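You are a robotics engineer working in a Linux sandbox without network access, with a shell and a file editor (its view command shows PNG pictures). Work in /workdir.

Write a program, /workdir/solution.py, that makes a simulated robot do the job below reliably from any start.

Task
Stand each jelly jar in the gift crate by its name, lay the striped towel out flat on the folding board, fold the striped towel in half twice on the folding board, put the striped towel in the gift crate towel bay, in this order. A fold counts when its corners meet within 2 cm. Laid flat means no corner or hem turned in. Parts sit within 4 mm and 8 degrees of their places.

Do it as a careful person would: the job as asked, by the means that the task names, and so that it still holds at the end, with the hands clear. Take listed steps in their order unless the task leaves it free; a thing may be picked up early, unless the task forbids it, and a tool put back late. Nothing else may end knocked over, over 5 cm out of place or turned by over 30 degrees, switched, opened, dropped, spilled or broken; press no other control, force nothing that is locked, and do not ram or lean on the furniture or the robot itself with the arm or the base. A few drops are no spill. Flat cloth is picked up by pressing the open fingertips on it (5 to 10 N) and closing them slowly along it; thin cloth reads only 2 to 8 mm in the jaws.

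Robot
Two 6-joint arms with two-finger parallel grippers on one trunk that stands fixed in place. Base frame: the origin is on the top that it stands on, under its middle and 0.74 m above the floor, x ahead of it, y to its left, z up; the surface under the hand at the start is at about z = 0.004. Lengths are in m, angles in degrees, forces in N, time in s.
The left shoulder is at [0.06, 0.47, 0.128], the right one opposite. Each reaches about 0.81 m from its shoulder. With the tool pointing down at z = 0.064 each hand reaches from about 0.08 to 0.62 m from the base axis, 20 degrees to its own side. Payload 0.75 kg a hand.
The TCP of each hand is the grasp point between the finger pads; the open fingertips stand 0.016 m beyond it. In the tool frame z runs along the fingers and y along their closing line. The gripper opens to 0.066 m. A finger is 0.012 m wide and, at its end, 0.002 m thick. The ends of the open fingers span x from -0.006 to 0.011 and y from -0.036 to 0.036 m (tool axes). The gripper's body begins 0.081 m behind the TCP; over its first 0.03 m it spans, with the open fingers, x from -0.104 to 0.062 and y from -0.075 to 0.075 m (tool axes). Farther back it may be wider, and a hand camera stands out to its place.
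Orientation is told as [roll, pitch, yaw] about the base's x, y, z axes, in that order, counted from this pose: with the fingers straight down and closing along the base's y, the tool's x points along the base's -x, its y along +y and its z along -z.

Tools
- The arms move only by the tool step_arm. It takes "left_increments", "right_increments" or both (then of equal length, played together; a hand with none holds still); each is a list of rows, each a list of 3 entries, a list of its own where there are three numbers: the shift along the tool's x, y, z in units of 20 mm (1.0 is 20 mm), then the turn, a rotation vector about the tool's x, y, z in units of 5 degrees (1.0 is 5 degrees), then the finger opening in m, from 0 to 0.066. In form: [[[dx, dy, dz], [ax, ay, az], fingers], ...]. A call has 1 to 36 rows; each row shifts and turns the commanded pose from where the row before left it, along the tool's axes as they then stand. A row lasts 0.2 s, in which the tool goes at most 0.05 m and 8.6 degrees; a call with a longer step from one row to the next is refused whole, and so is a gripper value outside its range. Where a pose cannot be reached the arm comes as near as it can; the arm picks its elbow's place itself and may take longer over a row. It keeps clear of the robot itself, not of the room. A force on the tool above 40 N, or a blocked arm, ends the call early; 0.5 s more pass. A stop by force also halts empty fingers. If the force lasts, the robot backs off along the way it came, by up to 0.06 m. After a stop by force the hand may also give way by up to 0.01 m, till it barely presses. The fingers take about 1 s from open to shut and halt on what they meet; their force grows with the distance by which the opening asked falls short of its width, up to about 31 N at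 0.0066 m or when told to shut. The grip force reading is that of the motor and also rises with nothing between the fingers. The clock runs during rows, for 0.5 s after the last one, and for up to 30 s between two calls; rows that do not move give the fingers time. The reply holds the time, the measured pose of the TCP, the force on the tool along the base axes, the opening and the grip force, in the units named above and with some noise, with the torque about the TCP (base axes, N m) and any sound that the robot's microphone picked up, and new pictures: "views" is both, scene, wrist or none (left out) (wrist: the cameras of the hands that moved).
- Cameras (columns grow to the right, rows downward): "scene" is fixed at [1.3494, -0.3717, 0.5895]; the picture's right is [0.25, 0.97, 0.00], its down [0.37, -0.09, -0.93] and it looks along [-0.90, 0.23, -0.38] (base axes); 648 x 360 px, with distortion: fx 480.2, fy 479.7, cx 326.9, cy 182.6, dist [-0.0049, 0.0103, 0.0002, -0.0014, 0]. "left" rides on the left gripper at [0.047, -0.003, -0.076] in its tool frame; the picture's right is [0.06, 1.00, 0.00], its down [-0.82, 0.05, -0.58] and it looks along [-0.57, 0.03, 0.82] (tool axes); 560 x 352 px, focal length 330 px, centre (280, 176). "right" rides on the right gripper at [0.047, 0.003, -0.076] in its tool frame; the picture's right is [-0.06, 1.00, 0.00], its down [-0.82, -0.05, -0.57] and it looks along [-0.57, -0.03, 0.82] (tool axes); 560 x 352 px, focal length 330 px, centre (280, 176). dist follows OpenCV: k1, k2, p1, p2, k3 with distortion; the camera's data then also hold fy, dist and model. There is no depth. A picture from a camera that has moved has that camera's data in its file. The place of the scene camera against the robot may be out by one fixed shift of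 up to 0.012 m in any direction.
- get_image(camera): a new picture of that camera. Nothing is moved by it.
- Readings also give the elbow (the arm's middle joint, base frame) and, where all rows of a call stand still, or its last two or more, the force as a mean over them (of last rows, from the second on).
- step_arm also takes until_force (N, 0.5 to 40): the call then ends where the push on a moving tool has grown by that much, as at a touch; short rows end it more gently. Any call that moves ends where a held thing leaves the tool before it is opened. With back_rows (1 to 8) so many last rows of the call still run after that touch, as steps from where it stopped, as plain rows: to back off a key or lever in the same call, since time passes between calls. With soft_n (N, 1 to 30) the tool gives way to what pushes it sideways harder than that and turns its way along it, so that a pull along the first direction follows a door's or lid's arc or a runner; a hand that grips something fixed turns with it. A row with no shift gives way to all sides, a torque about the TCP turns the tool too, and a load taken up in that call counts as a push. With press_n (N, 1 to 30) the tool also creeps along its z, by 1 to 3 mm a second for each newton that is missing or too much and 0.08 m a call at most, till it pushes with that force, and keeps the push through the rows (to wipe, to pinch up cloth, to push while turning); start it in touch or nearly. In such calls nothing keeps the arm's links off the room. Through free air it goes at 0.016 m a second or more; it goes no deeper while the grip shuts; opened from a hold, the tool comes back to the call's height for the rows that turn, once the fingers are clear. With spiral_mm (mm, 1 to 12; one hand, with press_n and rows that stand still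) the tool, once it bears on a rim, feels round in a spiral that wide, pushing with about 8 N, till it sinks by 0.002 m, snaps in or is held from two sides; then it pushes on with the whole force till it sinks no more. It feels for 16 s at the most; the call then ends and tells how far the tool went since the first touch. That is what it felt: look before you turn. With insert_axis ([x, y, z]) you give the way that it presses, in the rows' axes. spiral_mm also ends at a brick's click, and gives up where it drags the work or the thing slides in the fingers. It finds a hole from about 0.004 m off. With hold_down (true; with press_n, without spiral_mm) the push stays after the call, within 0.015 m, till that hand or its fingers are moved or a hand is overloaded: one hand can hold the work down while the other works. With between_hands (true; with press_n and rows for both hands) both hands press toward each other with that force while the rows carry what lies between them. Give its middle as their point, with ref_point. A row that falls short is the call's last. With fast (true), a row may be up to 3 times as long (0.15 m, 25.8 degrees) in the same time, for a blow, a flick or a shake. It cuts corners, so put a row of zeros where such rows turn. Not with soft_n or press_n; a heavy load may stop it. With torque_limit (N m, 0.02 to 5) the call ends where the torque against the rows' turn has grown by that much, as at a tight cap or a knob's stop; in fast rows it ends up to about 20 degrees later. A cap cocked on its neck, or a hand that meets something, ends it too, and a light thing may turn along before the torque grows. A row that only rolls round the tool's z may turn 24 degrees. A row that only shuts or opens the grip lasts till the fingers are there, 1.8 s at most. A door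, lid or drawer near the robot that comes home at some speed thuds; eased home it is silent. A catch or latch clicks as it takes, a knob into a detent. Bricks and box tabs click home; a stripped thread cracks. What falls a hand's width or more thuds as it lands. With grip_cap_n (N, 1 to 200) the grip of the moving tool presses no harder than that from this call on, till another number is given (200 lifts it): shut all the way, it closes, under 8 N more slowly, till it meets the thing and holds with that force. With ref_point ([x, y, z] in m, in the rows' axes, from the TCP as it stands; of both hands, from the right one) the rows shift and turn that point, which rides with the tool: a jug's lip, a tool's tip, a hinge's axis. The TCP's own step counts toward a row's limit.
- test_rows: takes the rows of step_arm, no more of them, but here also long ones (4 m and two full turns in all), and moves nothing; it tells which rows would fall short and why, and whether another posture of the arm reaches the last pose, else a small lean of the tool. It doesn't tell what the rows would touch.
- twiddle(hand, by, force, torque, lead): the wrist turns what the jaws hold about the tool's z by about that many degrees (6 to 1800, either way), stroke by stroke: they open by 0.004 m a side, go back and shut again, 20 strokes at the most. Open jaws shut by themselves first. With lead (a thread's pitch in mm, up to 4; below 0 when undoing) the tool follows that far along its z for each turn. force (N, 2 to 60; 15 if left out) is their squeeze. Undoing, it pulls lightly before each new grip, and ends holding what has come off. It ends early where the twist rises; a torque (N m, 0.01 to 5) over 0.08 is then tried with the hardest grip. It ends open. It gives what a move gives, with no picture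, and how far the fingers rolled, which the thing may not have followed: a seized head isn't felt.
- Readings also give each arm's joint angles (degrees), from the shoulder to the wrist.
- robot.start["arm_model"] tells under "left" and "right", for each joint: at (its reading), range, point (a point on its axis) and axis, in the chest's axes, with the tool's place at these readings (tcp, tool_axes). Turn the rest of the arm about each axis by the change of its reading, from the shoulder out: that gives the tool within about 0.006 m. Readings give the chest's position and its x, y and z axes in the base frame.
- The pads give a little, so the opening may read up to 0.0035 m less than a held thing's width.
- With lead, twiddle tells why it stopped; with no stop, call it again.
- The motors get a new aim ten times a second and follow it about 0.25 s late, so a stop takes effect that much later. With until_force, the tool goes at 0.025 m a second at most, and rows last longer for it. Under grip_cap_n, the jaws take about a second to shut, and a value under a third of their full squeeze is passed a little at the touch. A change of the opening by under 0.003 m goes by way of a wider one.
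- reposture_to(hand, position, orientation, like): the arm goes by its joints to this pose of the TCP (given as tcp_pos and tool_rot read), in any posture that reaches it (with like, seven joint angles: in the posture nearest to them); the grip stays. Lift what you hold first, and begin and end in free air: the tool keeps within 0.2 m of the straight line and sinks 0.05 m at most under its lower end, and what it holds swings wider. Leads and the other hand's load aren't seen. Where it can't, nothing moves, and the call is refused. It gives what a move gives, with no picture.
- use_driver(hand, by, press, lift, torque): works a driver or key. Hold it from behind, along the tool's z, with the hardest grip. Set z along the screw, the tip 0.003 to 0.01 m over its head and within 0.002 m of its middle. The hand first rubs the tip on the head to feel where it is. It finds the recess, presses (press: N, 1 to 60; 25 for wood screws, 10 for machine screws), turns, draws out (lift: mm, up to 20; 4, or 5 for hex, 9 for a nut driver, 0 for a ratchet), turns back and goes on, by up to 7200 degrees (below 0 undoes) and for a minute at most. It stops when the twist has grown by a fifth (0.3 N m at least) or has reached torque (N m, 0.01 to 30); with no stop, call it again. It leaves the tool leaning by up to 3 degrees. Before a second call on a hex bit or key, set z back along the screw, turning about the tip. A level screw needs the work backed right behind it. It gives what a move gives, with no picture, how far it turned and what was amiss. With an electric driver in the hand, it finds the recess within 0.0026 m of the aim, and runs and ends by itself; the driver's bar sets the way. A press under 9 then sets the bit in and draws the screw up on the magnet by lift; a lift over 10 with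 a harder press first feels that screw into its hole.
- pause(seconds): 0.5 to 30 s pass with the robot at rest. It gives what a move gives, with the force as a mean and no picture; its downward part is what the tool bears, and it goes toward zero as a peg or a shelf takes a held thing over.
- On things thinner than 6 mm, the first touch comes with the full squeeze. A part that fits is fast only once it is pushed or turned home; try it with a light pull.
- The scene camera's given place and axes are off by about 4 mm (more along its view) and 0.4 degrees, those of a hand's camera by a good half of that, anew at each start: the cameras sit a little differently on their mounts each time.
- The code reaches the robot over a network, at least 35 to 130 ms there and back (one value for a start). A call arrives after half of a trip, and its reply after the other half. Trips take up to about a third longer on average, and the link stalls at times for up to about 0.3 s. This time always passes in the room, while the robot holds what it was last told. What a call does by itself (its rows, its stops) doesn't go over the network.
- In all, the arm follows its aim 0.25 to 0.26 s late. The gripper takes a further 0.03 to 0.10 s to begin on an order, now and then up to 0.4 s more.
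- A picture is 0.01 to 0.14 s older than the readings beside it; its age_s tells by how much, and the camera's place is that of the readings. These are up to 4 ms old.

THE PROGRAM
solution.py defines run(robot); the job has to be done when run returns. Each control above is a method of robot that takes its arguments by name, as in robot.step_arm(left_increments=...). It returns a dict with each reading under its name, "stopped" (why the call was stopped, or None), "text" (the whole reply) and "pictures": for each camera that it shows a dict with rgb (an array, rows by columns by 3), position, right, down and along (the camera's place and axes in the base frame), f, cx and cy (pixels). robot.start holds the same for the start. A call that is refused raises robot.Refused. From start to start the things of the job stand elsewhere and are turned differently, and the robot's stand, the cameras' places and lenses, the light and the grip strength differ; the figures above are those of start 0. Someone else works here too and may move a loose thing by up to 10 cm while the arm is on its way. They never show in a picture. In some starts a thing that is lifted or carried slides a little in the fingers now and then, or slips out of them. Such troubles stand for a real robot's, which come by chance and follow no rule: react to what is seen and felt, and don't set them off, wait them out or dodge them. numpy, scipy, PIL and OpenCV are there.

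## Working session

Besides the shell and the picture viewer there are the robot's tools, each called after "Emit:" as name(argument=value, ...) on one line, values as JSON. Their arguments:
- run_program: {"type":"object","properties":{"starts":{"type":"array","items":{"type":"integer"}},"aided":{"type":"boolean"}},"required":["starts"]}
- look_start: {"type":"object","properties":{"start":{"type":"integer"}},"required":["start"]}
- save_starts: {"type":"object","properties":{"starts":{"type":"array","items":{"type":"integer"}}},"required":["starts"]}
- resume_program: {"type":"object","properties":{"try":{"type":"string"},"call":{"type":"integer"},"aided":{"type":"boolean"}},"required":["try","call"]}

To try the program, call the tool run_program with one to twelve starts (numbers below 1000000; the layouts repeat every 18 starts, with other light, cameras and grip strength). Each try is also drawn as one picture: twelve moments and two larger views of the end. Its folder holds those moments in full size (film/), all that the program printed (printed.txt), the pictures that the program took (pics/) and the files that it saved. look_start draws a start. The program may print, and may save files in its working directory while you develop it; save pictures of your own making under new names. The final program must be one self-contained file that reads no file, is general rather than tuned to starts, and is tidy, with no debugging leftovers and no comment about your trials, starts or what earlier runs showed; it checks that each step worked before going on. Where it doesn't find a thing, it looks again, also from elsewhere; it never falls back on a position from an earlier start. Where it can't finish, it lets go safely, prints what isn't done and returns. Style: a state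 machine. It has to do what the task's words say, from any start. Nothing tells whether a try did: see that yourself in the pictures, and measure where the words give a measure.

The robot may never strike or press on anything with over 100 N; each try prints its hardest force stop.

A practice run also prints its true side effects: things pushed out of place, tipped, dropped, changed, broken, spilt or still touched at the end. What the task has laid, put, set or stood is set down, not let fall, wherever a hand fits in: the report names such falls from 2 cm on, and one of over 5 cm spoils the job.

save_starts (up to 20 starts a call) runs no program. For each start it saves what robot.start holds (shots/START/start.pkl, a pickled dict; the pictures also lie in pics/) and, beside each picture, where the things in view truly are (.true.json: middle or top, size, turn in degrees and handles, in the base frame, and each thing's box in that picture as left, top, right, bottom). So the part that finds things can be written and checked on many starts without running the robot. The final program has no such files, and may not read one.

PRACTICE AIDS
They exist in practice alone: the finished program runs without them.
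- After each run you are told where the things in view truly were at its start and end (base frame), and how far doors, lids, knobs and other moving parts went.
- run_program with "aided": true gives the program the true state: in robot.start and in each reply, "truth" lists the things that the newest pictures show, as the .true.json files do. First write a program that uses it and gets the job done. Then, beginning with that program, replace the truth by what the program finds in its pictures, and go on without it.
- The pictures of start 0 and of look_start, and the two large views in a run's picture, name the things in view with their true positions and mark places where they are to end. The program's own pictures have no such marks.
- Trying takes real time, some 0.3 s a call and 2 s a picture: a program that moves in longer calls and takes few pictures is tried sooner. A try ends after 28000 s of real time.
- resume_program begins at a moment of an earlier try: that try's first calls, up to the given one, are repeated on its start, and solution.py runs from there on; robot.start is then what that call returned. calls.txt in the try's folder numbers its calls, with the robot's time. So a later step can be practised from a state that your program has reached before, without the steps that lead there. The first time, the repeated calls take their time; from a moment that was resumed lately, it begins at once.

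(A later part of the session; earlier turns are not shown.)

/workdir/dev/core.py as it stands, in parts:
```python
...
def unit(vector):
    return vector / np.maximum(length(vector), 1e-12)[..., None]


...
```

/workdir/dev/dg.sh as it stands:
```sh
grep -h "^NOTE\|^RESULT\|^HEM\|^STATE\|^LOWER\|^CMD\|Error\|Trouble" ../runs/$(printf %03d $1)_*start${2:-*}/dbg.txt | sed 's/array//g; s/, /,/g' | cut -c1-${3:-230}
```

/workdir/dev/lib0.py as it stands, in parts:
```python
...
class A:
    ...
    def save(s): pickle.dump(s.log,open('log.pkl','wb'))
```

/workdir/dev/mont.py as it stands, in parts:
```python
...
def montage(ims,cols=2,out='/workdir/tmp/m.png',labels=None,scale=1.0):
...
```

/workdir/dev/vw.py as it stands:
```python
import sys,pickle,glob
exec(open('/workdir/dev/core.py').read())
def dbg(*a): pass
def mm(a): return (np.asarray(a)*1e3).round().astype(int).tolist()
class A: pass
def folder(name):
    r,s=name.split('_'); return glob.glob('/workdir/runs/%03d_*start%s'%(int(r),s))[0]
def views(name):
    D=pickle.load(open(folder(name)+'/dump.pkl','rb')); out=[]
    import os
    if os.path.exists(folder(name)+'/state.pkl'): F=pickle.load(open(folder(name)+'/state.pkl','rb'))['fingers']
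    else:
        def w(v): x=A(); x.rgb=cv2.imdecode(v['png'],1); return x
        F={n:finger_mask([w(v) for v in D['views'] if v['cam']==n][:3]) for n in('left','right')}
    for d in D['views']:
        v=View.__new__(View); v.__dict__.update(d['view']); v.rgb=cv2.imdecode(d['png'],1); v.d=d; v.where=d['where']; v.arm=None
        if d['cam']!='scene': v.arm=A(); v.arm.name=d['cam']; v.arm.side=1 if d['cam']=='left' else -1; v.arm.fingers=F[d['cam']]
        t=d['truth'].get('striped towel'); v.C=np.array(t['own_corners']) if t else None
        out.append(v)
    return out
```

View /workdir/tmp/m.png

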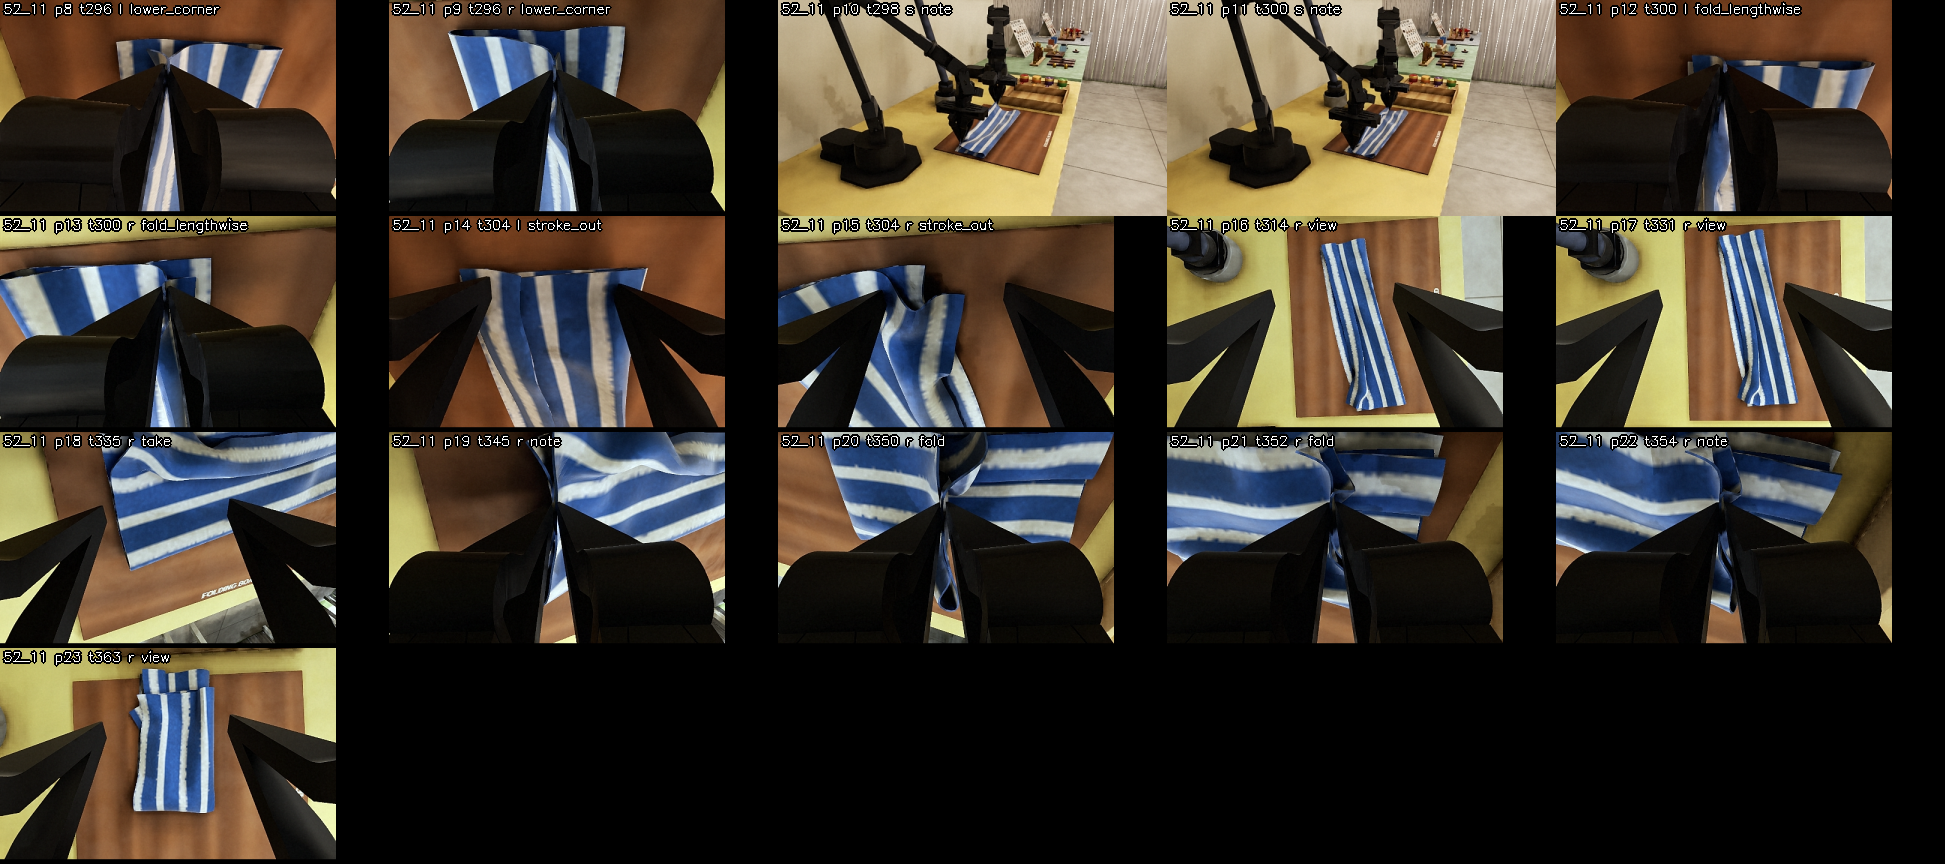

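```bash
cd /workdir/dev; sed -n '/def fold_lengthwise/,/def fold_across/p' parts_old3/70_fold.py; for r in 019 020 021 022 023 024 025 026 027 028 029 030; do for d in ../runs/${r}_*; do grep -H "^RESULT\|^STRIP" $d/dbg.txt 2>/dev/null | cut -c1-150 | sed 's/..\/runs\///; s/\/dbg.txt//; s/, /,/g'; done; done | head -70
```

```text
    def fold_lengthwise(self, box):
        """With both hands, along the stripes. Tells whether the hands held."""
        cloth, arms = self.cloth, self.rig.arms
        way, depth = self.SENSE * box.across, (TOWEL[0] - self.OPENING) / 2
        middle = np.array([max(box.frame.centre[0] + 0.01, 0.3) if self.SENSE > 0 else 0.205, box.frame.centre[1]])
        routes = {arm: self.route(middle + arm.side * (self.SPAN - 0.003) * box.along, way, depth) for arm in arms}
        tops = {arm: at_height(routes[arm][0][:2] + (box.frame.centre - middle + (depth + 0.01) * way), depth + 0.04) for arm in arms}
        if not cloth.pinch({arm: Grip(box.frame.place([0, arm.side * self.SPAN]), -arm.side * box.along,
                                      opening=self.OPENING, route=[tops[arm], *routes[arm]]) for arm in arms}, self.FORCE):
            cloth.put_down(arms)
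            return False
        [self.rig.look(arm) for arm in arms]; dbg('WIDTHS', [arm.width for arm in arms], pairs(self.rig))  # DBG
        self.rig.move({arm: [Goal(tops[arm])] for arm in arms}, speed=0.1)
        return self.finish(routes, way, self.LEAN)

    def fold_across(self, box):
020_start6:RESULT flat 0-1 [249,2,-7] 3-2 [255,11,0] 0-3 [5,-348,0] 1-2 [11,-339,7] spread 427 open 0.95 top 29 c0 [0.372,-0.
020_start6:RESULT fold1 0-1 [42,-3,-5] 3-2 [22,-11,1] 0-3 [39,-348,-1] 1-2 [19,-356,5] spread 364 open 0.55 top 21 c0 [0.248,
020_start6:RESULT fold2 0-1 [46,-55,1] 3-2 [25,71,0] 0-3 [42,-135,1] 1-2 [21,-9,0] spread 141 open 0.30 top 39 c0 [0.271,-0.2
021_start16:RESULT first 0-1 [-240,4,0] 3-2 [-246,-4,-1] 0-3 [5,-347,0] 1-2 [-1,-355,-1] spread 428 open 0.96 top 18 c0 [0.217
021_start16:RESULT flat 0-1 [-242,7,0] 3-2 [-249,2,2] 0-3 [0,-350,-3] 1-2 [-7,-355,-1] spread 431 open 0.99 top 17 c0 [0.196,
021_start16:RESULT flat 0-1 [-216,15,0] 3-2 [-238,5,-1] 0-3 [-4,-344,-1] 1-2 [-26,-354,-2] spread 417 open 0.91 top 19 c0 [0.2
021_start16:RESULT fold1 0-1 [-33,11,-2] 3-2 [-2,1,6] 0-3 [-33,-346,-6] 1-2 [-2,-356,2] spread 357 open 0.53 top 24 c0 [0.225,
022_start0:RESULT [0.127 0.354] 0-1 [23,21,6] 3-2 [-19,18,-4] 0-3 [24,354,6] 1-2 [-18,351,-4] spread 372 open 0.52 top 22 c0 [
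022_start0:RESULT [0.127 0.177] 0-1 [30,7,0] 3-2 [25,-5,-2] 0-3 [-2,41,0] 1-2 [-7,29,-2] spread 47 open 0.27 top 36 c0 [0.25,
022_start0:RESULT [0.127 0.177] 0-1 [-19,-28,-6] 3-2 [-54,-72,-9] 0-3 [46,-2,0] 1-2 [11,-46,-3] spread 90 open 0.28 top 39 c0 
022_start11:RESULT [0.127 0.354] 0-1 [-6,9,2] 3-2 [0,9,-5] 0-3 [-18,350,-3] 1-2 [-12,350,-10] spread 360 open 0.52 top 17 c0 [
022_start11:RESULT [0.127 0.177] 0-1 [-56,37,0] 3-2 [-84,-49,-7] 0-3 [-3,87,0] 1-2 [-31,1,-7] spread 97 open 0.31 top 48 c0 [0
022_start12:RESULT [0.127 0.354] 0-1 [-20,18,4] 3-2 [-9,2,-2] 0-3 [8,355,6] 1-2 [19,339,0] spread 357 open 0.51 top 22 c0 [0.2
022_start12:RESULT [0.127 0.177] 0-1 [-44,17,2] 3-2 [-4,5,0] 0-3 [-17,38,-1] 1-2 [23,26,-3] spread 48 open 0.25 top 39 c0 [0.1
022_start12:RESULT [0.127 0.177] 0-1 [26,11,-4] 3-2 [18,2,-3] 0-3 [36,-25,0] 1-2 [28,-34,1] spread 59 open 0.23 top 43 c0 [0.3
022_start15:RESULT [0.127 0.354] 0-1 [-23,-4,2] 3-2 [5,-9,7] 0-3 [-32,-346,0] 1-2 [-4,-351,5] spread 356 open 0.51 top 21 c0 [
022_start15:RESULT [0.127 0.177] 0-1 [28,37,0] 3-2 [57,4,0] 0-3 [-11,-33,0] 1-2 [18,-66,0] spread 80 open 0.24 top 58 c0 [0.24
022_start2:RESULT [0.127 0.354] 0-1 [-30,19,0] 3-2 [-31,6,0] 0-3 [-33,354,0] 1-2 [-34,341,0] spread 366 open 0.52 top 33 c0 [0
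022_start2:RESULT [0.127 0.177] 0-1 [-40,-5,-4] 3-2 [-29,7,1] 0-3 [2,7,-2] 1-2 [13,19,3] spread 44 open 0.27 top 43 c0 [0.241,
022_start2:RESULT [0.127 0.177] 0-1 [-15,13,-10] 3-2 [16,4,5] 0-3 [-3,26,3] 1-2 [28,17,18] spread 37 open 0.23 top 52 c0 [0.29
022_start3:RESULT [0.127 0.354] 0-1 [-4,3,-11] 3-2 [-18,17,-2] 0-3 [11,340,0] 1-2 [-3,354,9] spread 357 open 0.51 top 16 c0 [0
022_start3:RESULT [0.127 0.177] 0-1 [-19,-36,0] 3-2 [-22,10,0] 0-3 [-34,-25,0] 1-2 [-37,21,0] spread 58 open 0.29 top 34 c0 [0
022_start5:RESULT [0.127 0.354] 0-1 [-19,-1,4] 3-2 [-17,3,9] 0-3 [-11,-352,-5] 1-2 [-9,-348,0] spread 352 open 0.51 top 23 c0 
022_start5:RESULT [0.127 0.177] 0-1 [16,-5,0] 3-2 [-7,-6,-2] 0-3 [37,-13,0] 1-2 [14,-14,-2] spread 39 open 0.26 top 43 c0 [0.3
022_start5:RESULT [0.127 0.177] 0-1 [24,-26,0] 3-2 [3,15,0] 0-3 [12,-46,0] 1-2 [-9,-5,0] spread 48 open 0.26 top 43 c0 [0.312,
022_start6:RESULT [0.127 0.354] 0-1 [-6,3,5] 3-2 [-2,14,8] 0-3 [-41,342,-7] 1-2 [-37,353,-4] spread 359 open 0.50 top 20 c0 [0
022_start6:RESULT [0.127 0.177] 0-1 [-32,-27,0] 3-2 [-88,44,1] 0-3 [-20,17,-3] 1-2 [-76,88,-2] spread 124 open 0.29 top 47 c0 
022_start7:RESULT [0.127 0.354] 0-1 [-14,-11,-11] 3-2 [7,-9,-1] 0-3 [-21,-350,-4] 1-2 [0,-348,6] spread 359 open 0.52 top 21 c
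022_start7:RESULT [0.127 0.177] 0-1 [71,39,0] 3-2 [60,-41,0] 0-3 [-11,-39,0] 1-2 [-22,-119,0] spread 121 open 0.23 top 58 c0 [
022_start8:RESULT [0.127 0.354] 0-1 [2,-2,-12] 3-2 [16,-3,-4] 0-3 [4,-352,0] 1-2 [18,-353,8] spread 356 open 0.51 top 21 c0 [0
022_start8:RESULT [0.127 0.177] 0-1 [9,-2,-13] 3-2 [36,-12,-2] 0-3 [-16,-1,0] 1-2 [11,-11,11] spread 38 open 0.27 top 33 c0 [0
022_start8:RESULT [0.127 0.177] 0-1 [-3,1,-10] 3-2 [-9,-26,2] 0-3 [14,19,0] 1-2 [8,-8,12] spread 28 open 0.24 top 49 c0 [0.308
022_start9:RESULT [0.127 0.354] 0-1 [0,-4,7] 3-2 [1,-7,0] 0-3 [17,-353,4] 1-2 [18,-356,-3] spread 360 open 0.52 top 15 c0 [0.3
022_start9:RESULT [0.127 0.177] 0-1 [99,40,2] 3-2 [45,-37,0] 0-3 [17,-5,2] 1-2 [-37,-82,0] spread 107 open 0.26 top 60 c0 [0.3
```

```bash
cd /workdir/dev; ls ../runs/050_start11/film | tail -4; python - <<'EOF'
from PIL import Image
im=Image.open('/workdir/runs/050_start11/film.png'); print(im.size)
w,h=im.size; im.crop((0,int(h*0.55),w,h)).save('/workdir/tmp/m.png')
EOF
```

```text
08_297s.png
09_299s.png
10_299s.png
11_311s.png
(1280, 1000)
```

View /workdir/tmp/m.png

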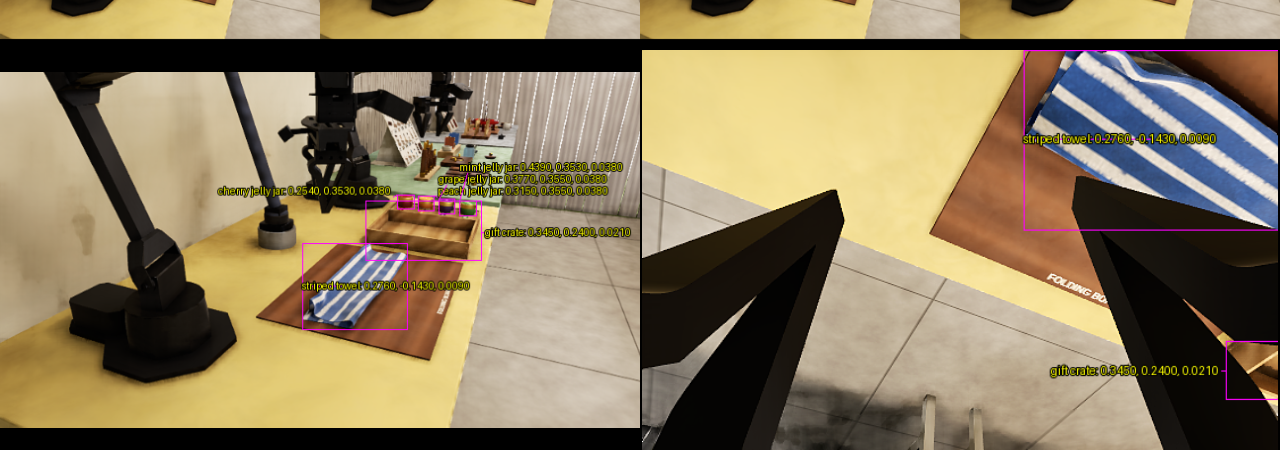

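```bash
cd /workdir/dev; sed -n '1,/def fold_lengthwise/p' parts_old3/70_fold.py; cat > v2.py <<'EOF'
from vw import *
from mont import montage
import re
ims=[];L=[]
for s in (0,11,12,15,2,3,5,6,7,8,9):
    name='22_%d'%s; V=views(name); idx=[i for i,v in enumerate(V) if v.where.startswith('fold_lengthwise') or v.where.startswith('<listcomp><fold_lengthwise')][:2]
    end=[v for v in V[idx[0]:] if 'check_strip' in v.where][0]
    out=[]
    for i in idx:
        v=V[i]; at,axes,w=v.d['poses'][v.arm.name]; C=v.C
        pair=(0,1) if abs(C[0][1]-at[1])<abs(C[3][1]-at[1]) else (3,2)
        near,far=sorted(pair,key=lambda k:C[k][0]); u=unit((C[far]-C[near])[:2])
        dn,df=(at[:2]-C[near][:2])@u,(C[far][:2]-at[:2])@u
        E=end.C; out.append('%s z%.0f w%.1f near %.0f far %.0f e %+.0f -> %s'%(v.arm.name[0],at[2]*1e3,w*1e3,dn*1e3,df*1e3,(df-dn)*1e3,mm(E[far]-E[near])))
        ims.append(v.rgb[...,::-1]); L.append(name)
    print(name,' | '.join(out))
montage(ims[:12],6,labels=L,scale=0.55)
EOF
python v2.py
```

```text
# ---------------------------------------------------------------- folding the towel and putting it away

class Folder:
    """Folds the towel by lifting it along its middle line and laying both halves down together."""

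    SPAN = 0.135            # from the towel's middle to each hand in the first fold
    OPENING, FORCE = 0.056, 13
    SENSE, LEAN = 1, 0  # DBG
    INSET, PRESS = 0.028, None  # DBG

    def __init__(self, cloth):
        self.cloth, self.rig, self.board = cloth, cloth.rig, cloth.board

    @staticmethod
    def route(end, way, depth, slack=0.05):
        """Places for a pinch that lays what hangs `depth` below it toward `way`, and draws it on by `slack`."""
        steps = [(depth + slack, depth + 0.04), (depth + 0.7 * slack, depth + 0.008),
                 (0.75 * depth + 0.35 * slack, 0.75 * depth), (0.05, 0.038), (0.022, 0.016), (0.0, 0.013)]
        return [at_height(end - back * way, z) for back, z in steps]

    def lay(self, routes, way, lean=0):
        """Take the pinches down their routes and let go. Tells whether they held to the end."""
        rig, arms = self.rig, list(routes)
        tilt = np.cross(UP, at_height(way, 0)) * lean
        poses = {arm: [Pose(at, spin(share * tilt) @ arm.goal.axes) for at, share in zip(route, (0, 0.1, 0.4, 1, 1, 1))]
                 for arm, route in routes.items()}
        rig.move({arm: poses[arm][:1] for arm in arms}, speed=0.1)
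        rig.settle(arms, 0.003, 2)
        rig.look(); dbg('UP', pairs(rig))  # DBG
        rig.move({arm: poses[arm][1:] for arm in arms}, speed=0.1)
        rig.settle(arms, 0.003, 1)
        rig.look(); dbg('DOWN', pairs(rig))  # DBG
        return all(map(self.cloth.holds, arms))

    def let_go(self, arms, way):
        """Open away from the laid cloth, so that the ridge that was in the fingers can fall over."""
        def outward(arm):
            return arm.goal.axes[:, 1] * np.sign(arm.goal.axes[:2, 1] @ way)

        self.rig.move({arm: [Goal(arm.goal.at + 0.012 * np.where(outward(arm)[2] < -0.1, -1, 1) * outward(arm), None, 0.028)]
                       for arm in arms}, least_rows=3, rest=2)
        self.rig.move({arm: [Goal(arm.goal.at - 0.04 * arm.goal.axes[:, 2] + at_height(0.005 * way, 0))] for arm in arms}, speed=0.08)

    def iron(self, ends, yaws, way):
        """Press the fold flat, outward from where the fingertips left it."""
        rig, arms = self.rig, list(ends)
        axes = {arm: arm.level(at_height(ends[arm] + 0.015 * way, 0.04), yaws[arm], 30).axes for arm in arms}
        self.cloth.come_down({arm: Pose(at_height(ends[arm] - 0.007 * way, 0.04), axes[arm]) for arm in arms}, 0.002, (0.012, 0.0))
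        rig.look(); dbg('LOOSE', pairs(rig))  # DBG
        rig.move({arm: [Goal(at_height(ends[arm] + 0.012 * way, 0.011))] for arm in arms}, speed=0.03)
        rig.move({arm: [Goal()] for arm in arms}, least_rows=3, press_n=3)
        self.cloth.lift_off(arms)

    def finish(self, routes, way, lean=0):
        arms = list(routes)
        yaws = {arm: yaw_and_lean(arm.goal.axes)[0] for arm in arms}
        if not self.lay(routes, way, lean):
            self.cloth.put_down(arms)
            return False
        ends = {arm: arm.pose.at[:2] for arm in arms}
        self.let_go(arms, way)
        self.iron(ends, yaws, way)
        return True

    def fold_lengthwise(self, box):Traceback (most recent call last):
  File "/workdir/dev/v2.py", line 7, in <module>
    end=[v for v in V[idx[0]:] if 'check_strip' in v.where][0]
        ~~~~~~~~~~~~~~~~~~~~~~~~~~~~~~~~~~~~~~~~~~~~~~~~~~~^^^
IndexError: list index out of range
```

View /workdir/tmp/m.png

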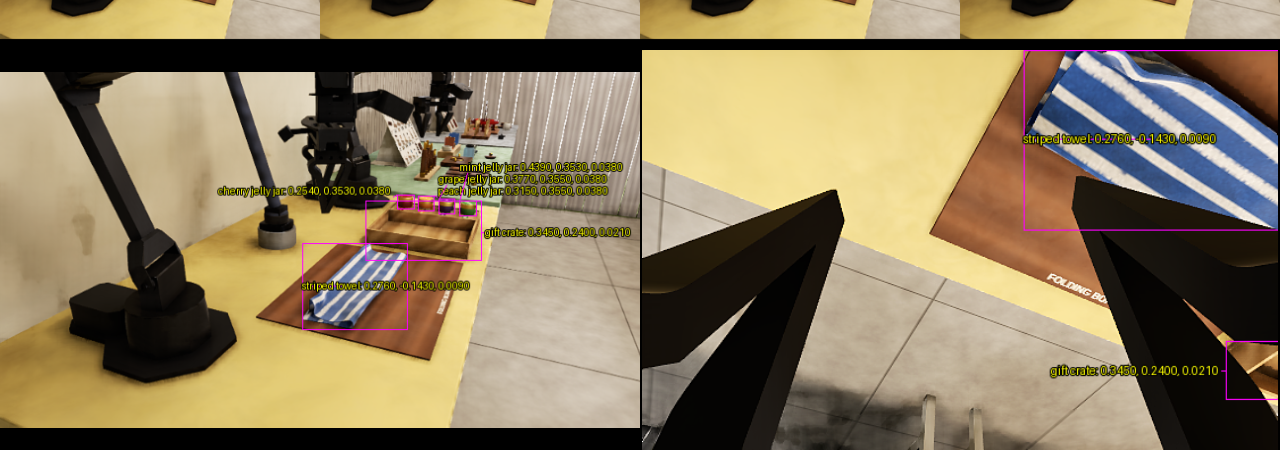

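```bash
cd /workdir/dev; grep -n "WIDTHS" -B4 -A22 ../runs/022_start0/dbg.txt | cut -c1-170 | head -34; sed -i "s/end=\[v for v in V\[idx\[0\]:\] if 'check_strip' in v.where\]\[0\]/end=[v for v in V[idx[0]:] if 'overview' in v.where][0]/" v2.py; python v2.py
```

```text
467-#358 t538 pinch<fold_lengthwise<fold_lengthwise {'press_n': 13} L10 [0.303, 0.0459, 0.0241] [-3.0, -2.1, -87.3] F[-0.3, 1.9, 15.5] w0.0061 R10 [0.3012, -0.2149, 0.023
468-#359 t540 pinch<fold_lengthwise<fold_lengthwise  L2 [0.2947, 0.0507, 0.0302] [-4.7, 1.3, -88.3] F[-6.1, 8.8, -1.0] w0.002 R2 [0.2929, -0.2195, 0.0312] [2.3, -0.4, 88.
469-#360 t540 PIC82 left fold_lengthwise<fold_lengthwise<run [[0.385, 0.099, 0.005], [0.193, 0.08, 0.005], [0.209, -0.271, 0.009], [0.406, -0.254, 0.005]] 0.79 0.036
470-#361 t540 PIC83 right fold_lengthwise<fold_lengthwise<run [[0.385, 0.099, 0.005], [0.193, 0.08, 0.005], [0.209, -0.271, 0.009], [0.406, -0.254, 0.005]] 0.79 0.036
471:WIDTHS [0.002, 0.002] 0-1 [192, 19, 0] 3-2 [197, 17, -4] 0-3 [-21, 353, 0] 1-2 [-16, 351, -4] spread 410 open 0.79 top 36 c0 [0.385, 0.099, 0.005]
472-#362 t542 fold_lengthwise<fold_lengthwise<run  L7 [0.2537, 0.0503, 0.1316] [-5.3, 2.8, -88.7] F[0.0, 1.5, -4.6] w0.002 R7 [0.2522, -0.2187, 0.1425] [2.4, -0.2, 88.7] 
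473-#363 t544 lay<finish<fold_lengthwise  L6 [0.1579, 0.0469, 0.1389] [-4.5, 3.1, -88.8] F[5.1, -14.3, 1.3] w0.002 R6 [0.1558, -0.2167, 0.15] [2.1, -0.5, 88.8] F[5.1, 7.9
474-#364 t545 settle<lay<finish  L1 [0.1592, 0.0484, 0.158] [-3.5, 0.6, -88.2] F[3.2, -10.9, 0.9] w0.002 R1 [0.1532, -0.2179, 0.158] [1.5, -1.8, 88.6] F[4.3, 5.1, -0.1] w
475-#365 t545 PIC84 scene lay<finish<fold_lengthwise [[0.143, 0.093, 0.052], [0.157, 0.074, 0.029], [0.15, -0.274, 0.051], [0.156, -0.253, 0.024]] 0.14 0.159
476-UP 0-1 [-14, 19, 23] 3-2 [6, 21, -27] 0-3 [-13, 346, 28] 1-2 [7, 348, -22] spread 367 open 0.14 top 159 c0 [0.143, 0.093, 0.052]
477-#366 t548 lay<finish<fold_lengthwise  L12 [0.3025, 0.0508, 0.0373] [-3.6, -0.7, -87.4] F[-8.0, 11.4, 0.1] w0.002 R12 [0.2998, -0.2154, 0.0341] [0.8, -2.0, 88.3] F[-7.
478-#367 t549 settle<lay<finish  L1 [0.3071, 0.047, 0.034] [-3.2, -0.8, -87.4] F[-8.0, 10.4, 0.7] w0.002 R1 [0.3071, -0.2154, 0.0325] [0.0, -2.2, 88.3] F[-8.4, -5.7, 0.8]
479-#368 t549 PIC85 scene lay<finish<fold_lengthwise [[0.223, 0.101, 0.009], [0.202, 0.079, 0.005], [0.22, -0.272, 0.008], [0.201, -0.254, 0.005]] 0.47 0.038
480-DOWN 0-1 [21, 22, 4] 3-2 [-19, 18, -3] 0-3 [22, 355, 4] 1-2 [-18, 351, -3] spread 373 open 0.47 top 38 c0 [0.223, 0.101, 0.009]
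481-#369 t551 let_go<finish<fold_lengthwise  L5 [0.3201, 0.0478, 0.0332] [-2.9, -0.7, -87.4] F[-9.0, 11.8, -0.4] w0.0279 R5 [0.3202, -0.2164, 0.0331] [-0.1, -2.0, 88.0] F
482-#370 t552 let_go<finish<fold_lengthwise  L3 [0.3233, 0.0499, 0.0596] [-3.6, 0.2, -87.8] F[-1.5, -0.3, -6.4] w0.0279 R3 [0.323, -0.2175, 0.0646] [0.9, -1.3, 88.6] F[-1
483-#371 t553 come_down<iron<finish  L1 [0.3037, 0.0448, 0.0809] [-3.2, -0.6, -88.1] F[7.6, -12.8, -0.5] w0.0014 R1 [0.3041, -0.2153, 0.0869] [0.0, -1.9, 88.2] F[7.3, 7.5
484-#372 t554 close_in<come_down<iron  L1 [0.3043, 0.0441, 0.0735] [-2.7, -1.3, -88.0] F[4.8, -5.6, 2.0] w0.0014 R1 [0.305, -0.2144, 0.0754] [-0.6, -2.6, 88.2] F[1.9, 1.3
485-#373 t555 close_in<come_down<iron  L1 [0.3007, 0.048, 0.0638] [-3.0, -0.7, -87.6] F[2.6, -2.4, 3.6] w0.0014 R1 [0.3003, -0.2172, 0.0588] [0.2, -2.2, 88.2] F[2.1, -0.8
486-#374 t555 PIC86 scene iron<finish<fold_lengthwise [[0.223, 0.1, 0.011], [0.202, 0.079, 0.005], [0.22, -0.272, 0.009], [0.201, -0.254, 0.005]] 0.51 0.024
487-LOOSE 0-1 [21, 21, 6] 3-2 [-19, 18, -4] 0-3 [22, 354, 6] 1-2 [-18, 351, -4] spread 372 open 0.51 top 24 c0 [0.223, 0.1, 0.011]
488-#375 t557 iron<finish<fold_lengthwise  L7 [0.3123, 0.0488, 0.0269] [-3.5, 0.1, -87.5] F[-8.8, 10.8, 1.8] w0.0014 R7 [0.3118, -0.2168, 0.0274] [0.6, -1.3, 88.4] F[-6.3
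489-#376 t558 iron<finish<fold_lengthwise {'press_n': 3} L3 [0.3138, 0.0467, 0.025] [-3.2, -0.3, -87.5] F[-5.2, 7.9, 4.5] w0.0014 R3 [0.3134, -0.2154, 0.0241] [0.5, -1.5,
490-#377 t560 lift_off<iron<finish  L3 [0.313, 0.0501, 0.0673] [-4.0, 1.4, -88.0] F[-0.2, -0.1, -6.1] w0.0014 R3 [0.3106, -0.2184, 0.0736] [0.9, -1.2, 88.5] F[-1.3, -0.7,
491-#378 t562 travel<park<make_way  L11 [0.2937, 0.4019, 0.258] [-4.1, 1.1, -29.2] F[-0.6, -1.3, -6.0] w0.0656 
492-#379 t568 travel<view<overview  R25 [0.2764, -0.0832, 0.3911] [-0.9, 36.5, -91.0] F[-7.5, -9.2, -10.3] w0.0656 
493-#380 t568 PIC87 right view<overview<fold_lengthwise [[0.226, 0.1, 0.011], [0.203, 0.079, 0.005], [0.221, -0.272, 0.009], [0.202, -0.254, 0.005]] 0.52 0.022
--
504-PRESSED tilt -0.51 z 4.9 Fz 15.4 Tx -0.38 xy [ 0.2654 -0.0825] w 55.4 [0.0013 0.0063]
505-#389 t588 pinch<fold_across<fold_across {'press_n': 13} R10 [0.2626, -0.0723, 0.0255] [1.7, -0.4, 1.4] F[-2.2, -1.5, 15.4] w0.0054 
506-#390 t590 pinch<fold_across<fold_across  R2 [0.2561, -0.0811, 0.029] [-1.1, 2.1, 0.8] F[-3.2, -4.9, -3.2] w0.0027 
507-#391 t590 PIC88 right fold_across<fold_across<run [[0.232, 0.077, 0.011], [0.206, 0.055, 0.005], [0.223, -0.251, 0.009], [0.209, -0.243, 0.005]] 0.44 0.051
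508:WIDTHS 0.0027 0-1 [26, 22, 6] 3-2 [-14, 8, -4] 0-3 [23, 320, 6] 1-2 [-17, 306, -4] spread 328 open 0.44 top 51 c0 [0.232, 0.077, 0.011]
509-#392 t592 fold_across<fold_across<run  R9 [0.2597, -0.1057, 0.1818] [-1.4, 2.8, 1.1] F[-0.8, 1.0, -6.7] w0.0027 
22_0 l z10 w2.0 near 96 far 97 e +2 -> [23, 21, 6] | r z11 w2.0 near 86 far 112 e +26 -> [-19, 18, -4]
22_11 l z28 w1.7 near 106 far 106 e +0 -> [6, -9, -2] | r z24 w2.0 near 93 far 108 e +14 -> [0, -9, 5]
22_12 l z13 w1.8 near 115 far 102 e -12 -> [20, -18, -4] | r z11 w2.2 near 115 far 102 e -13 -> [9, -2, 2]
22_15 l z9 w2.2 near 116 far 104 e -13 -> [5, -9, 7] | r z13 w9.4 near 106 far 91 e -15 -> [-23, -4, 2]
22_2 l z6 w2.0 near 105 far 113 e +7 -> [30, -19, 0] | r z16 w2.0 near 79 far 121 e +42 -> [31, -6, 0]
22_3 l z8 w2.0 near 113 far 106 e -6 -> [4, -3, 11] | r z13 w2.0 near 113 far 107 e -6 -> [18, -17, 2]
22_5 l z36 w3.0 near 104 far 81 e -24 -> [-17, 3, 9] | r z24 w2.3 near 112 far 85 e -27 -> [-19, -1, 4]
22_6 l z10 w2.2 near 109 far 109 e +1 -> [6, -3, -5] | r z21 w2.2 near 78 far 110 e +32 -> [2, -14, -8]
22_7 l z10 w2.1 near 104 far 112 e +8 -> [7, -9, -1] | r z16 w2.6 near 89 far 100 e +10 -> [-14, -11, -11]
22_8 l z8 w1.8 near 103 far 117 e +14 -> [16, -3, -4] | r z16 w2.2 near 94 far 119 e +25 -> [2, -2, -12]
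22_9 l z9 w2.0 near 116 far 103 e -13 -> [1, -7, 0] | r z17 w2.2 near 109 far 106 e -3 -> [0, -4, 7]
```

View /workdir/tmp/m.png

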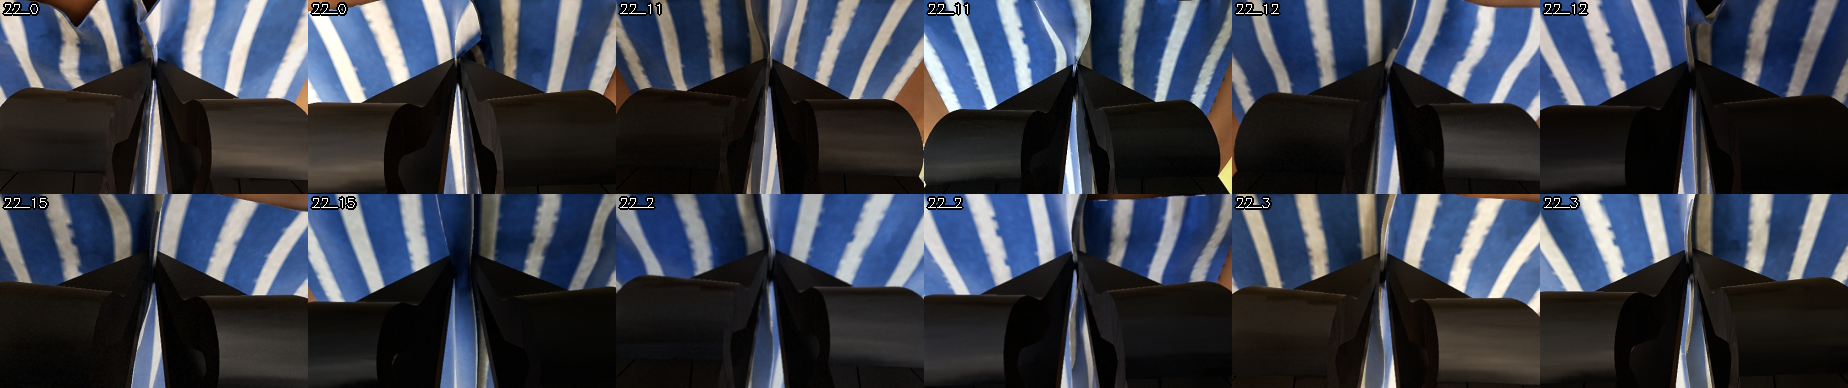

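```bash
cd /workdir/dev; for d in ../runs/02[012]_*; do grep -m1 "^UP" $d/dbg.txt | sed 's/, /,/g' | cut -d' ' -f2-5 | tr '\n' ' '; grep -m1 "^DOWN" $d/dbg.txt | sed 's/, /,/g' | cut -d' ' -f2-5 | tr '\n' ' ';  echo $(basename $d); done | grep '\['; for d in ../runs/02[3-9]_* ../runs/03*; do grep -H "^RESULT\|^STYLE" $d/dbg.txt 2>/dev/null | cut -c1-135 | sed 's/..\/runs\///; s/\/dbg.txt//; s/, /,/g; s/_start11//'; done | head -60
```

```text
0-1 [0,-12,40] 3-2 [3,-17,-9] 0-1 [46,-4,-7] 3-2 [21,-12,1] 020_start6
0-1 [5,7,-30] 3-2 [-22,8,3] 0-1 [-33,10,-2] 3-2 [-3,1,6] 021_start16
0-1 [-14,19,23] 3-2 [6,21,-27] [ 0.0005 -0.0001  022_start0
0-1 [-9,10,1] 3-2 [-11,12,-4] [ 0.0006 -0.0009  022_start11
0-1 [2,15,-1] 3-2 [0,1,-2] [-0.0006  0.0001  022_start12
0-1 [1,-9,19] 3-2 [16,-4,1] [-0.0005  0.0002  022_start15
[-0.0004  0.0003  022_start17
0-1 [-24,11,-2] 3-2 [-17,4,-2] [ 0.0013 -0.0011  022_start2
0-1 [-16,3,3] 3-2 [-17,5,-3] [-0.0003  0.  022_start3
0-1 [9,-2,26] 3-2 [41,-1,17] [-0.0001 -0.0005  0.0059] 022_start5
0-1 [-17,4,0] 3-2 [-22,19,14] [ 0.0008 -0.0004  022_start6
0-1 [5,-9,10] 3-2 [12,-9,-4] [-0.0003  0.0001  022_start7
0-1 [18,-6,-2] 3-2 [19,-3,-1] [-0.0008 -0.0005  0.0049] 022_start8
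0-1 [8,-9,3] 3-2 [0,-5,2] [0.0005 0.0004 0.0061] 022_start9
032:RESULT [0.127 0.354] 0-1 [-40,-8,-5] 3-2 [2,-16,-6] 0-3 [-47,344,0] 1-2 [-5,336,-1] spread 352 open
033:STYLE 0 A
033:RESULT [0.127 0.354] 0-1 [-56,-7,-8] 3-2 [-21,-6,-14] 0-3 [-19,347,0] 1-2 [16,348,-6] spread 356 op
033:STYLE 1 A
033:RESULT [0.127 0.177] 0-1 [-64,-6,-7] 3-2 [-12,-81,5] 0-3 [-3,60,-5] 1-2 [49,-15,7] spread 90 open 0
033:RESULT [0.127 0.177] 0-1 [-64,-5,-8] 3-2 [-13,-83,5] 0-3 [-2,61,-5] 1-2 [49,-17,8] spread 91 open 0
033:STYLE 2 A
033:RESULT [0.127 0.177] 0-1 [-1,37,8] 3-2 [-75,10,7] 0-3 [52,-23,3] 1-2 [-22,-50,2] spread 80 open 0.2
034:STYLE 0 A
035:STYLE 0 B
```

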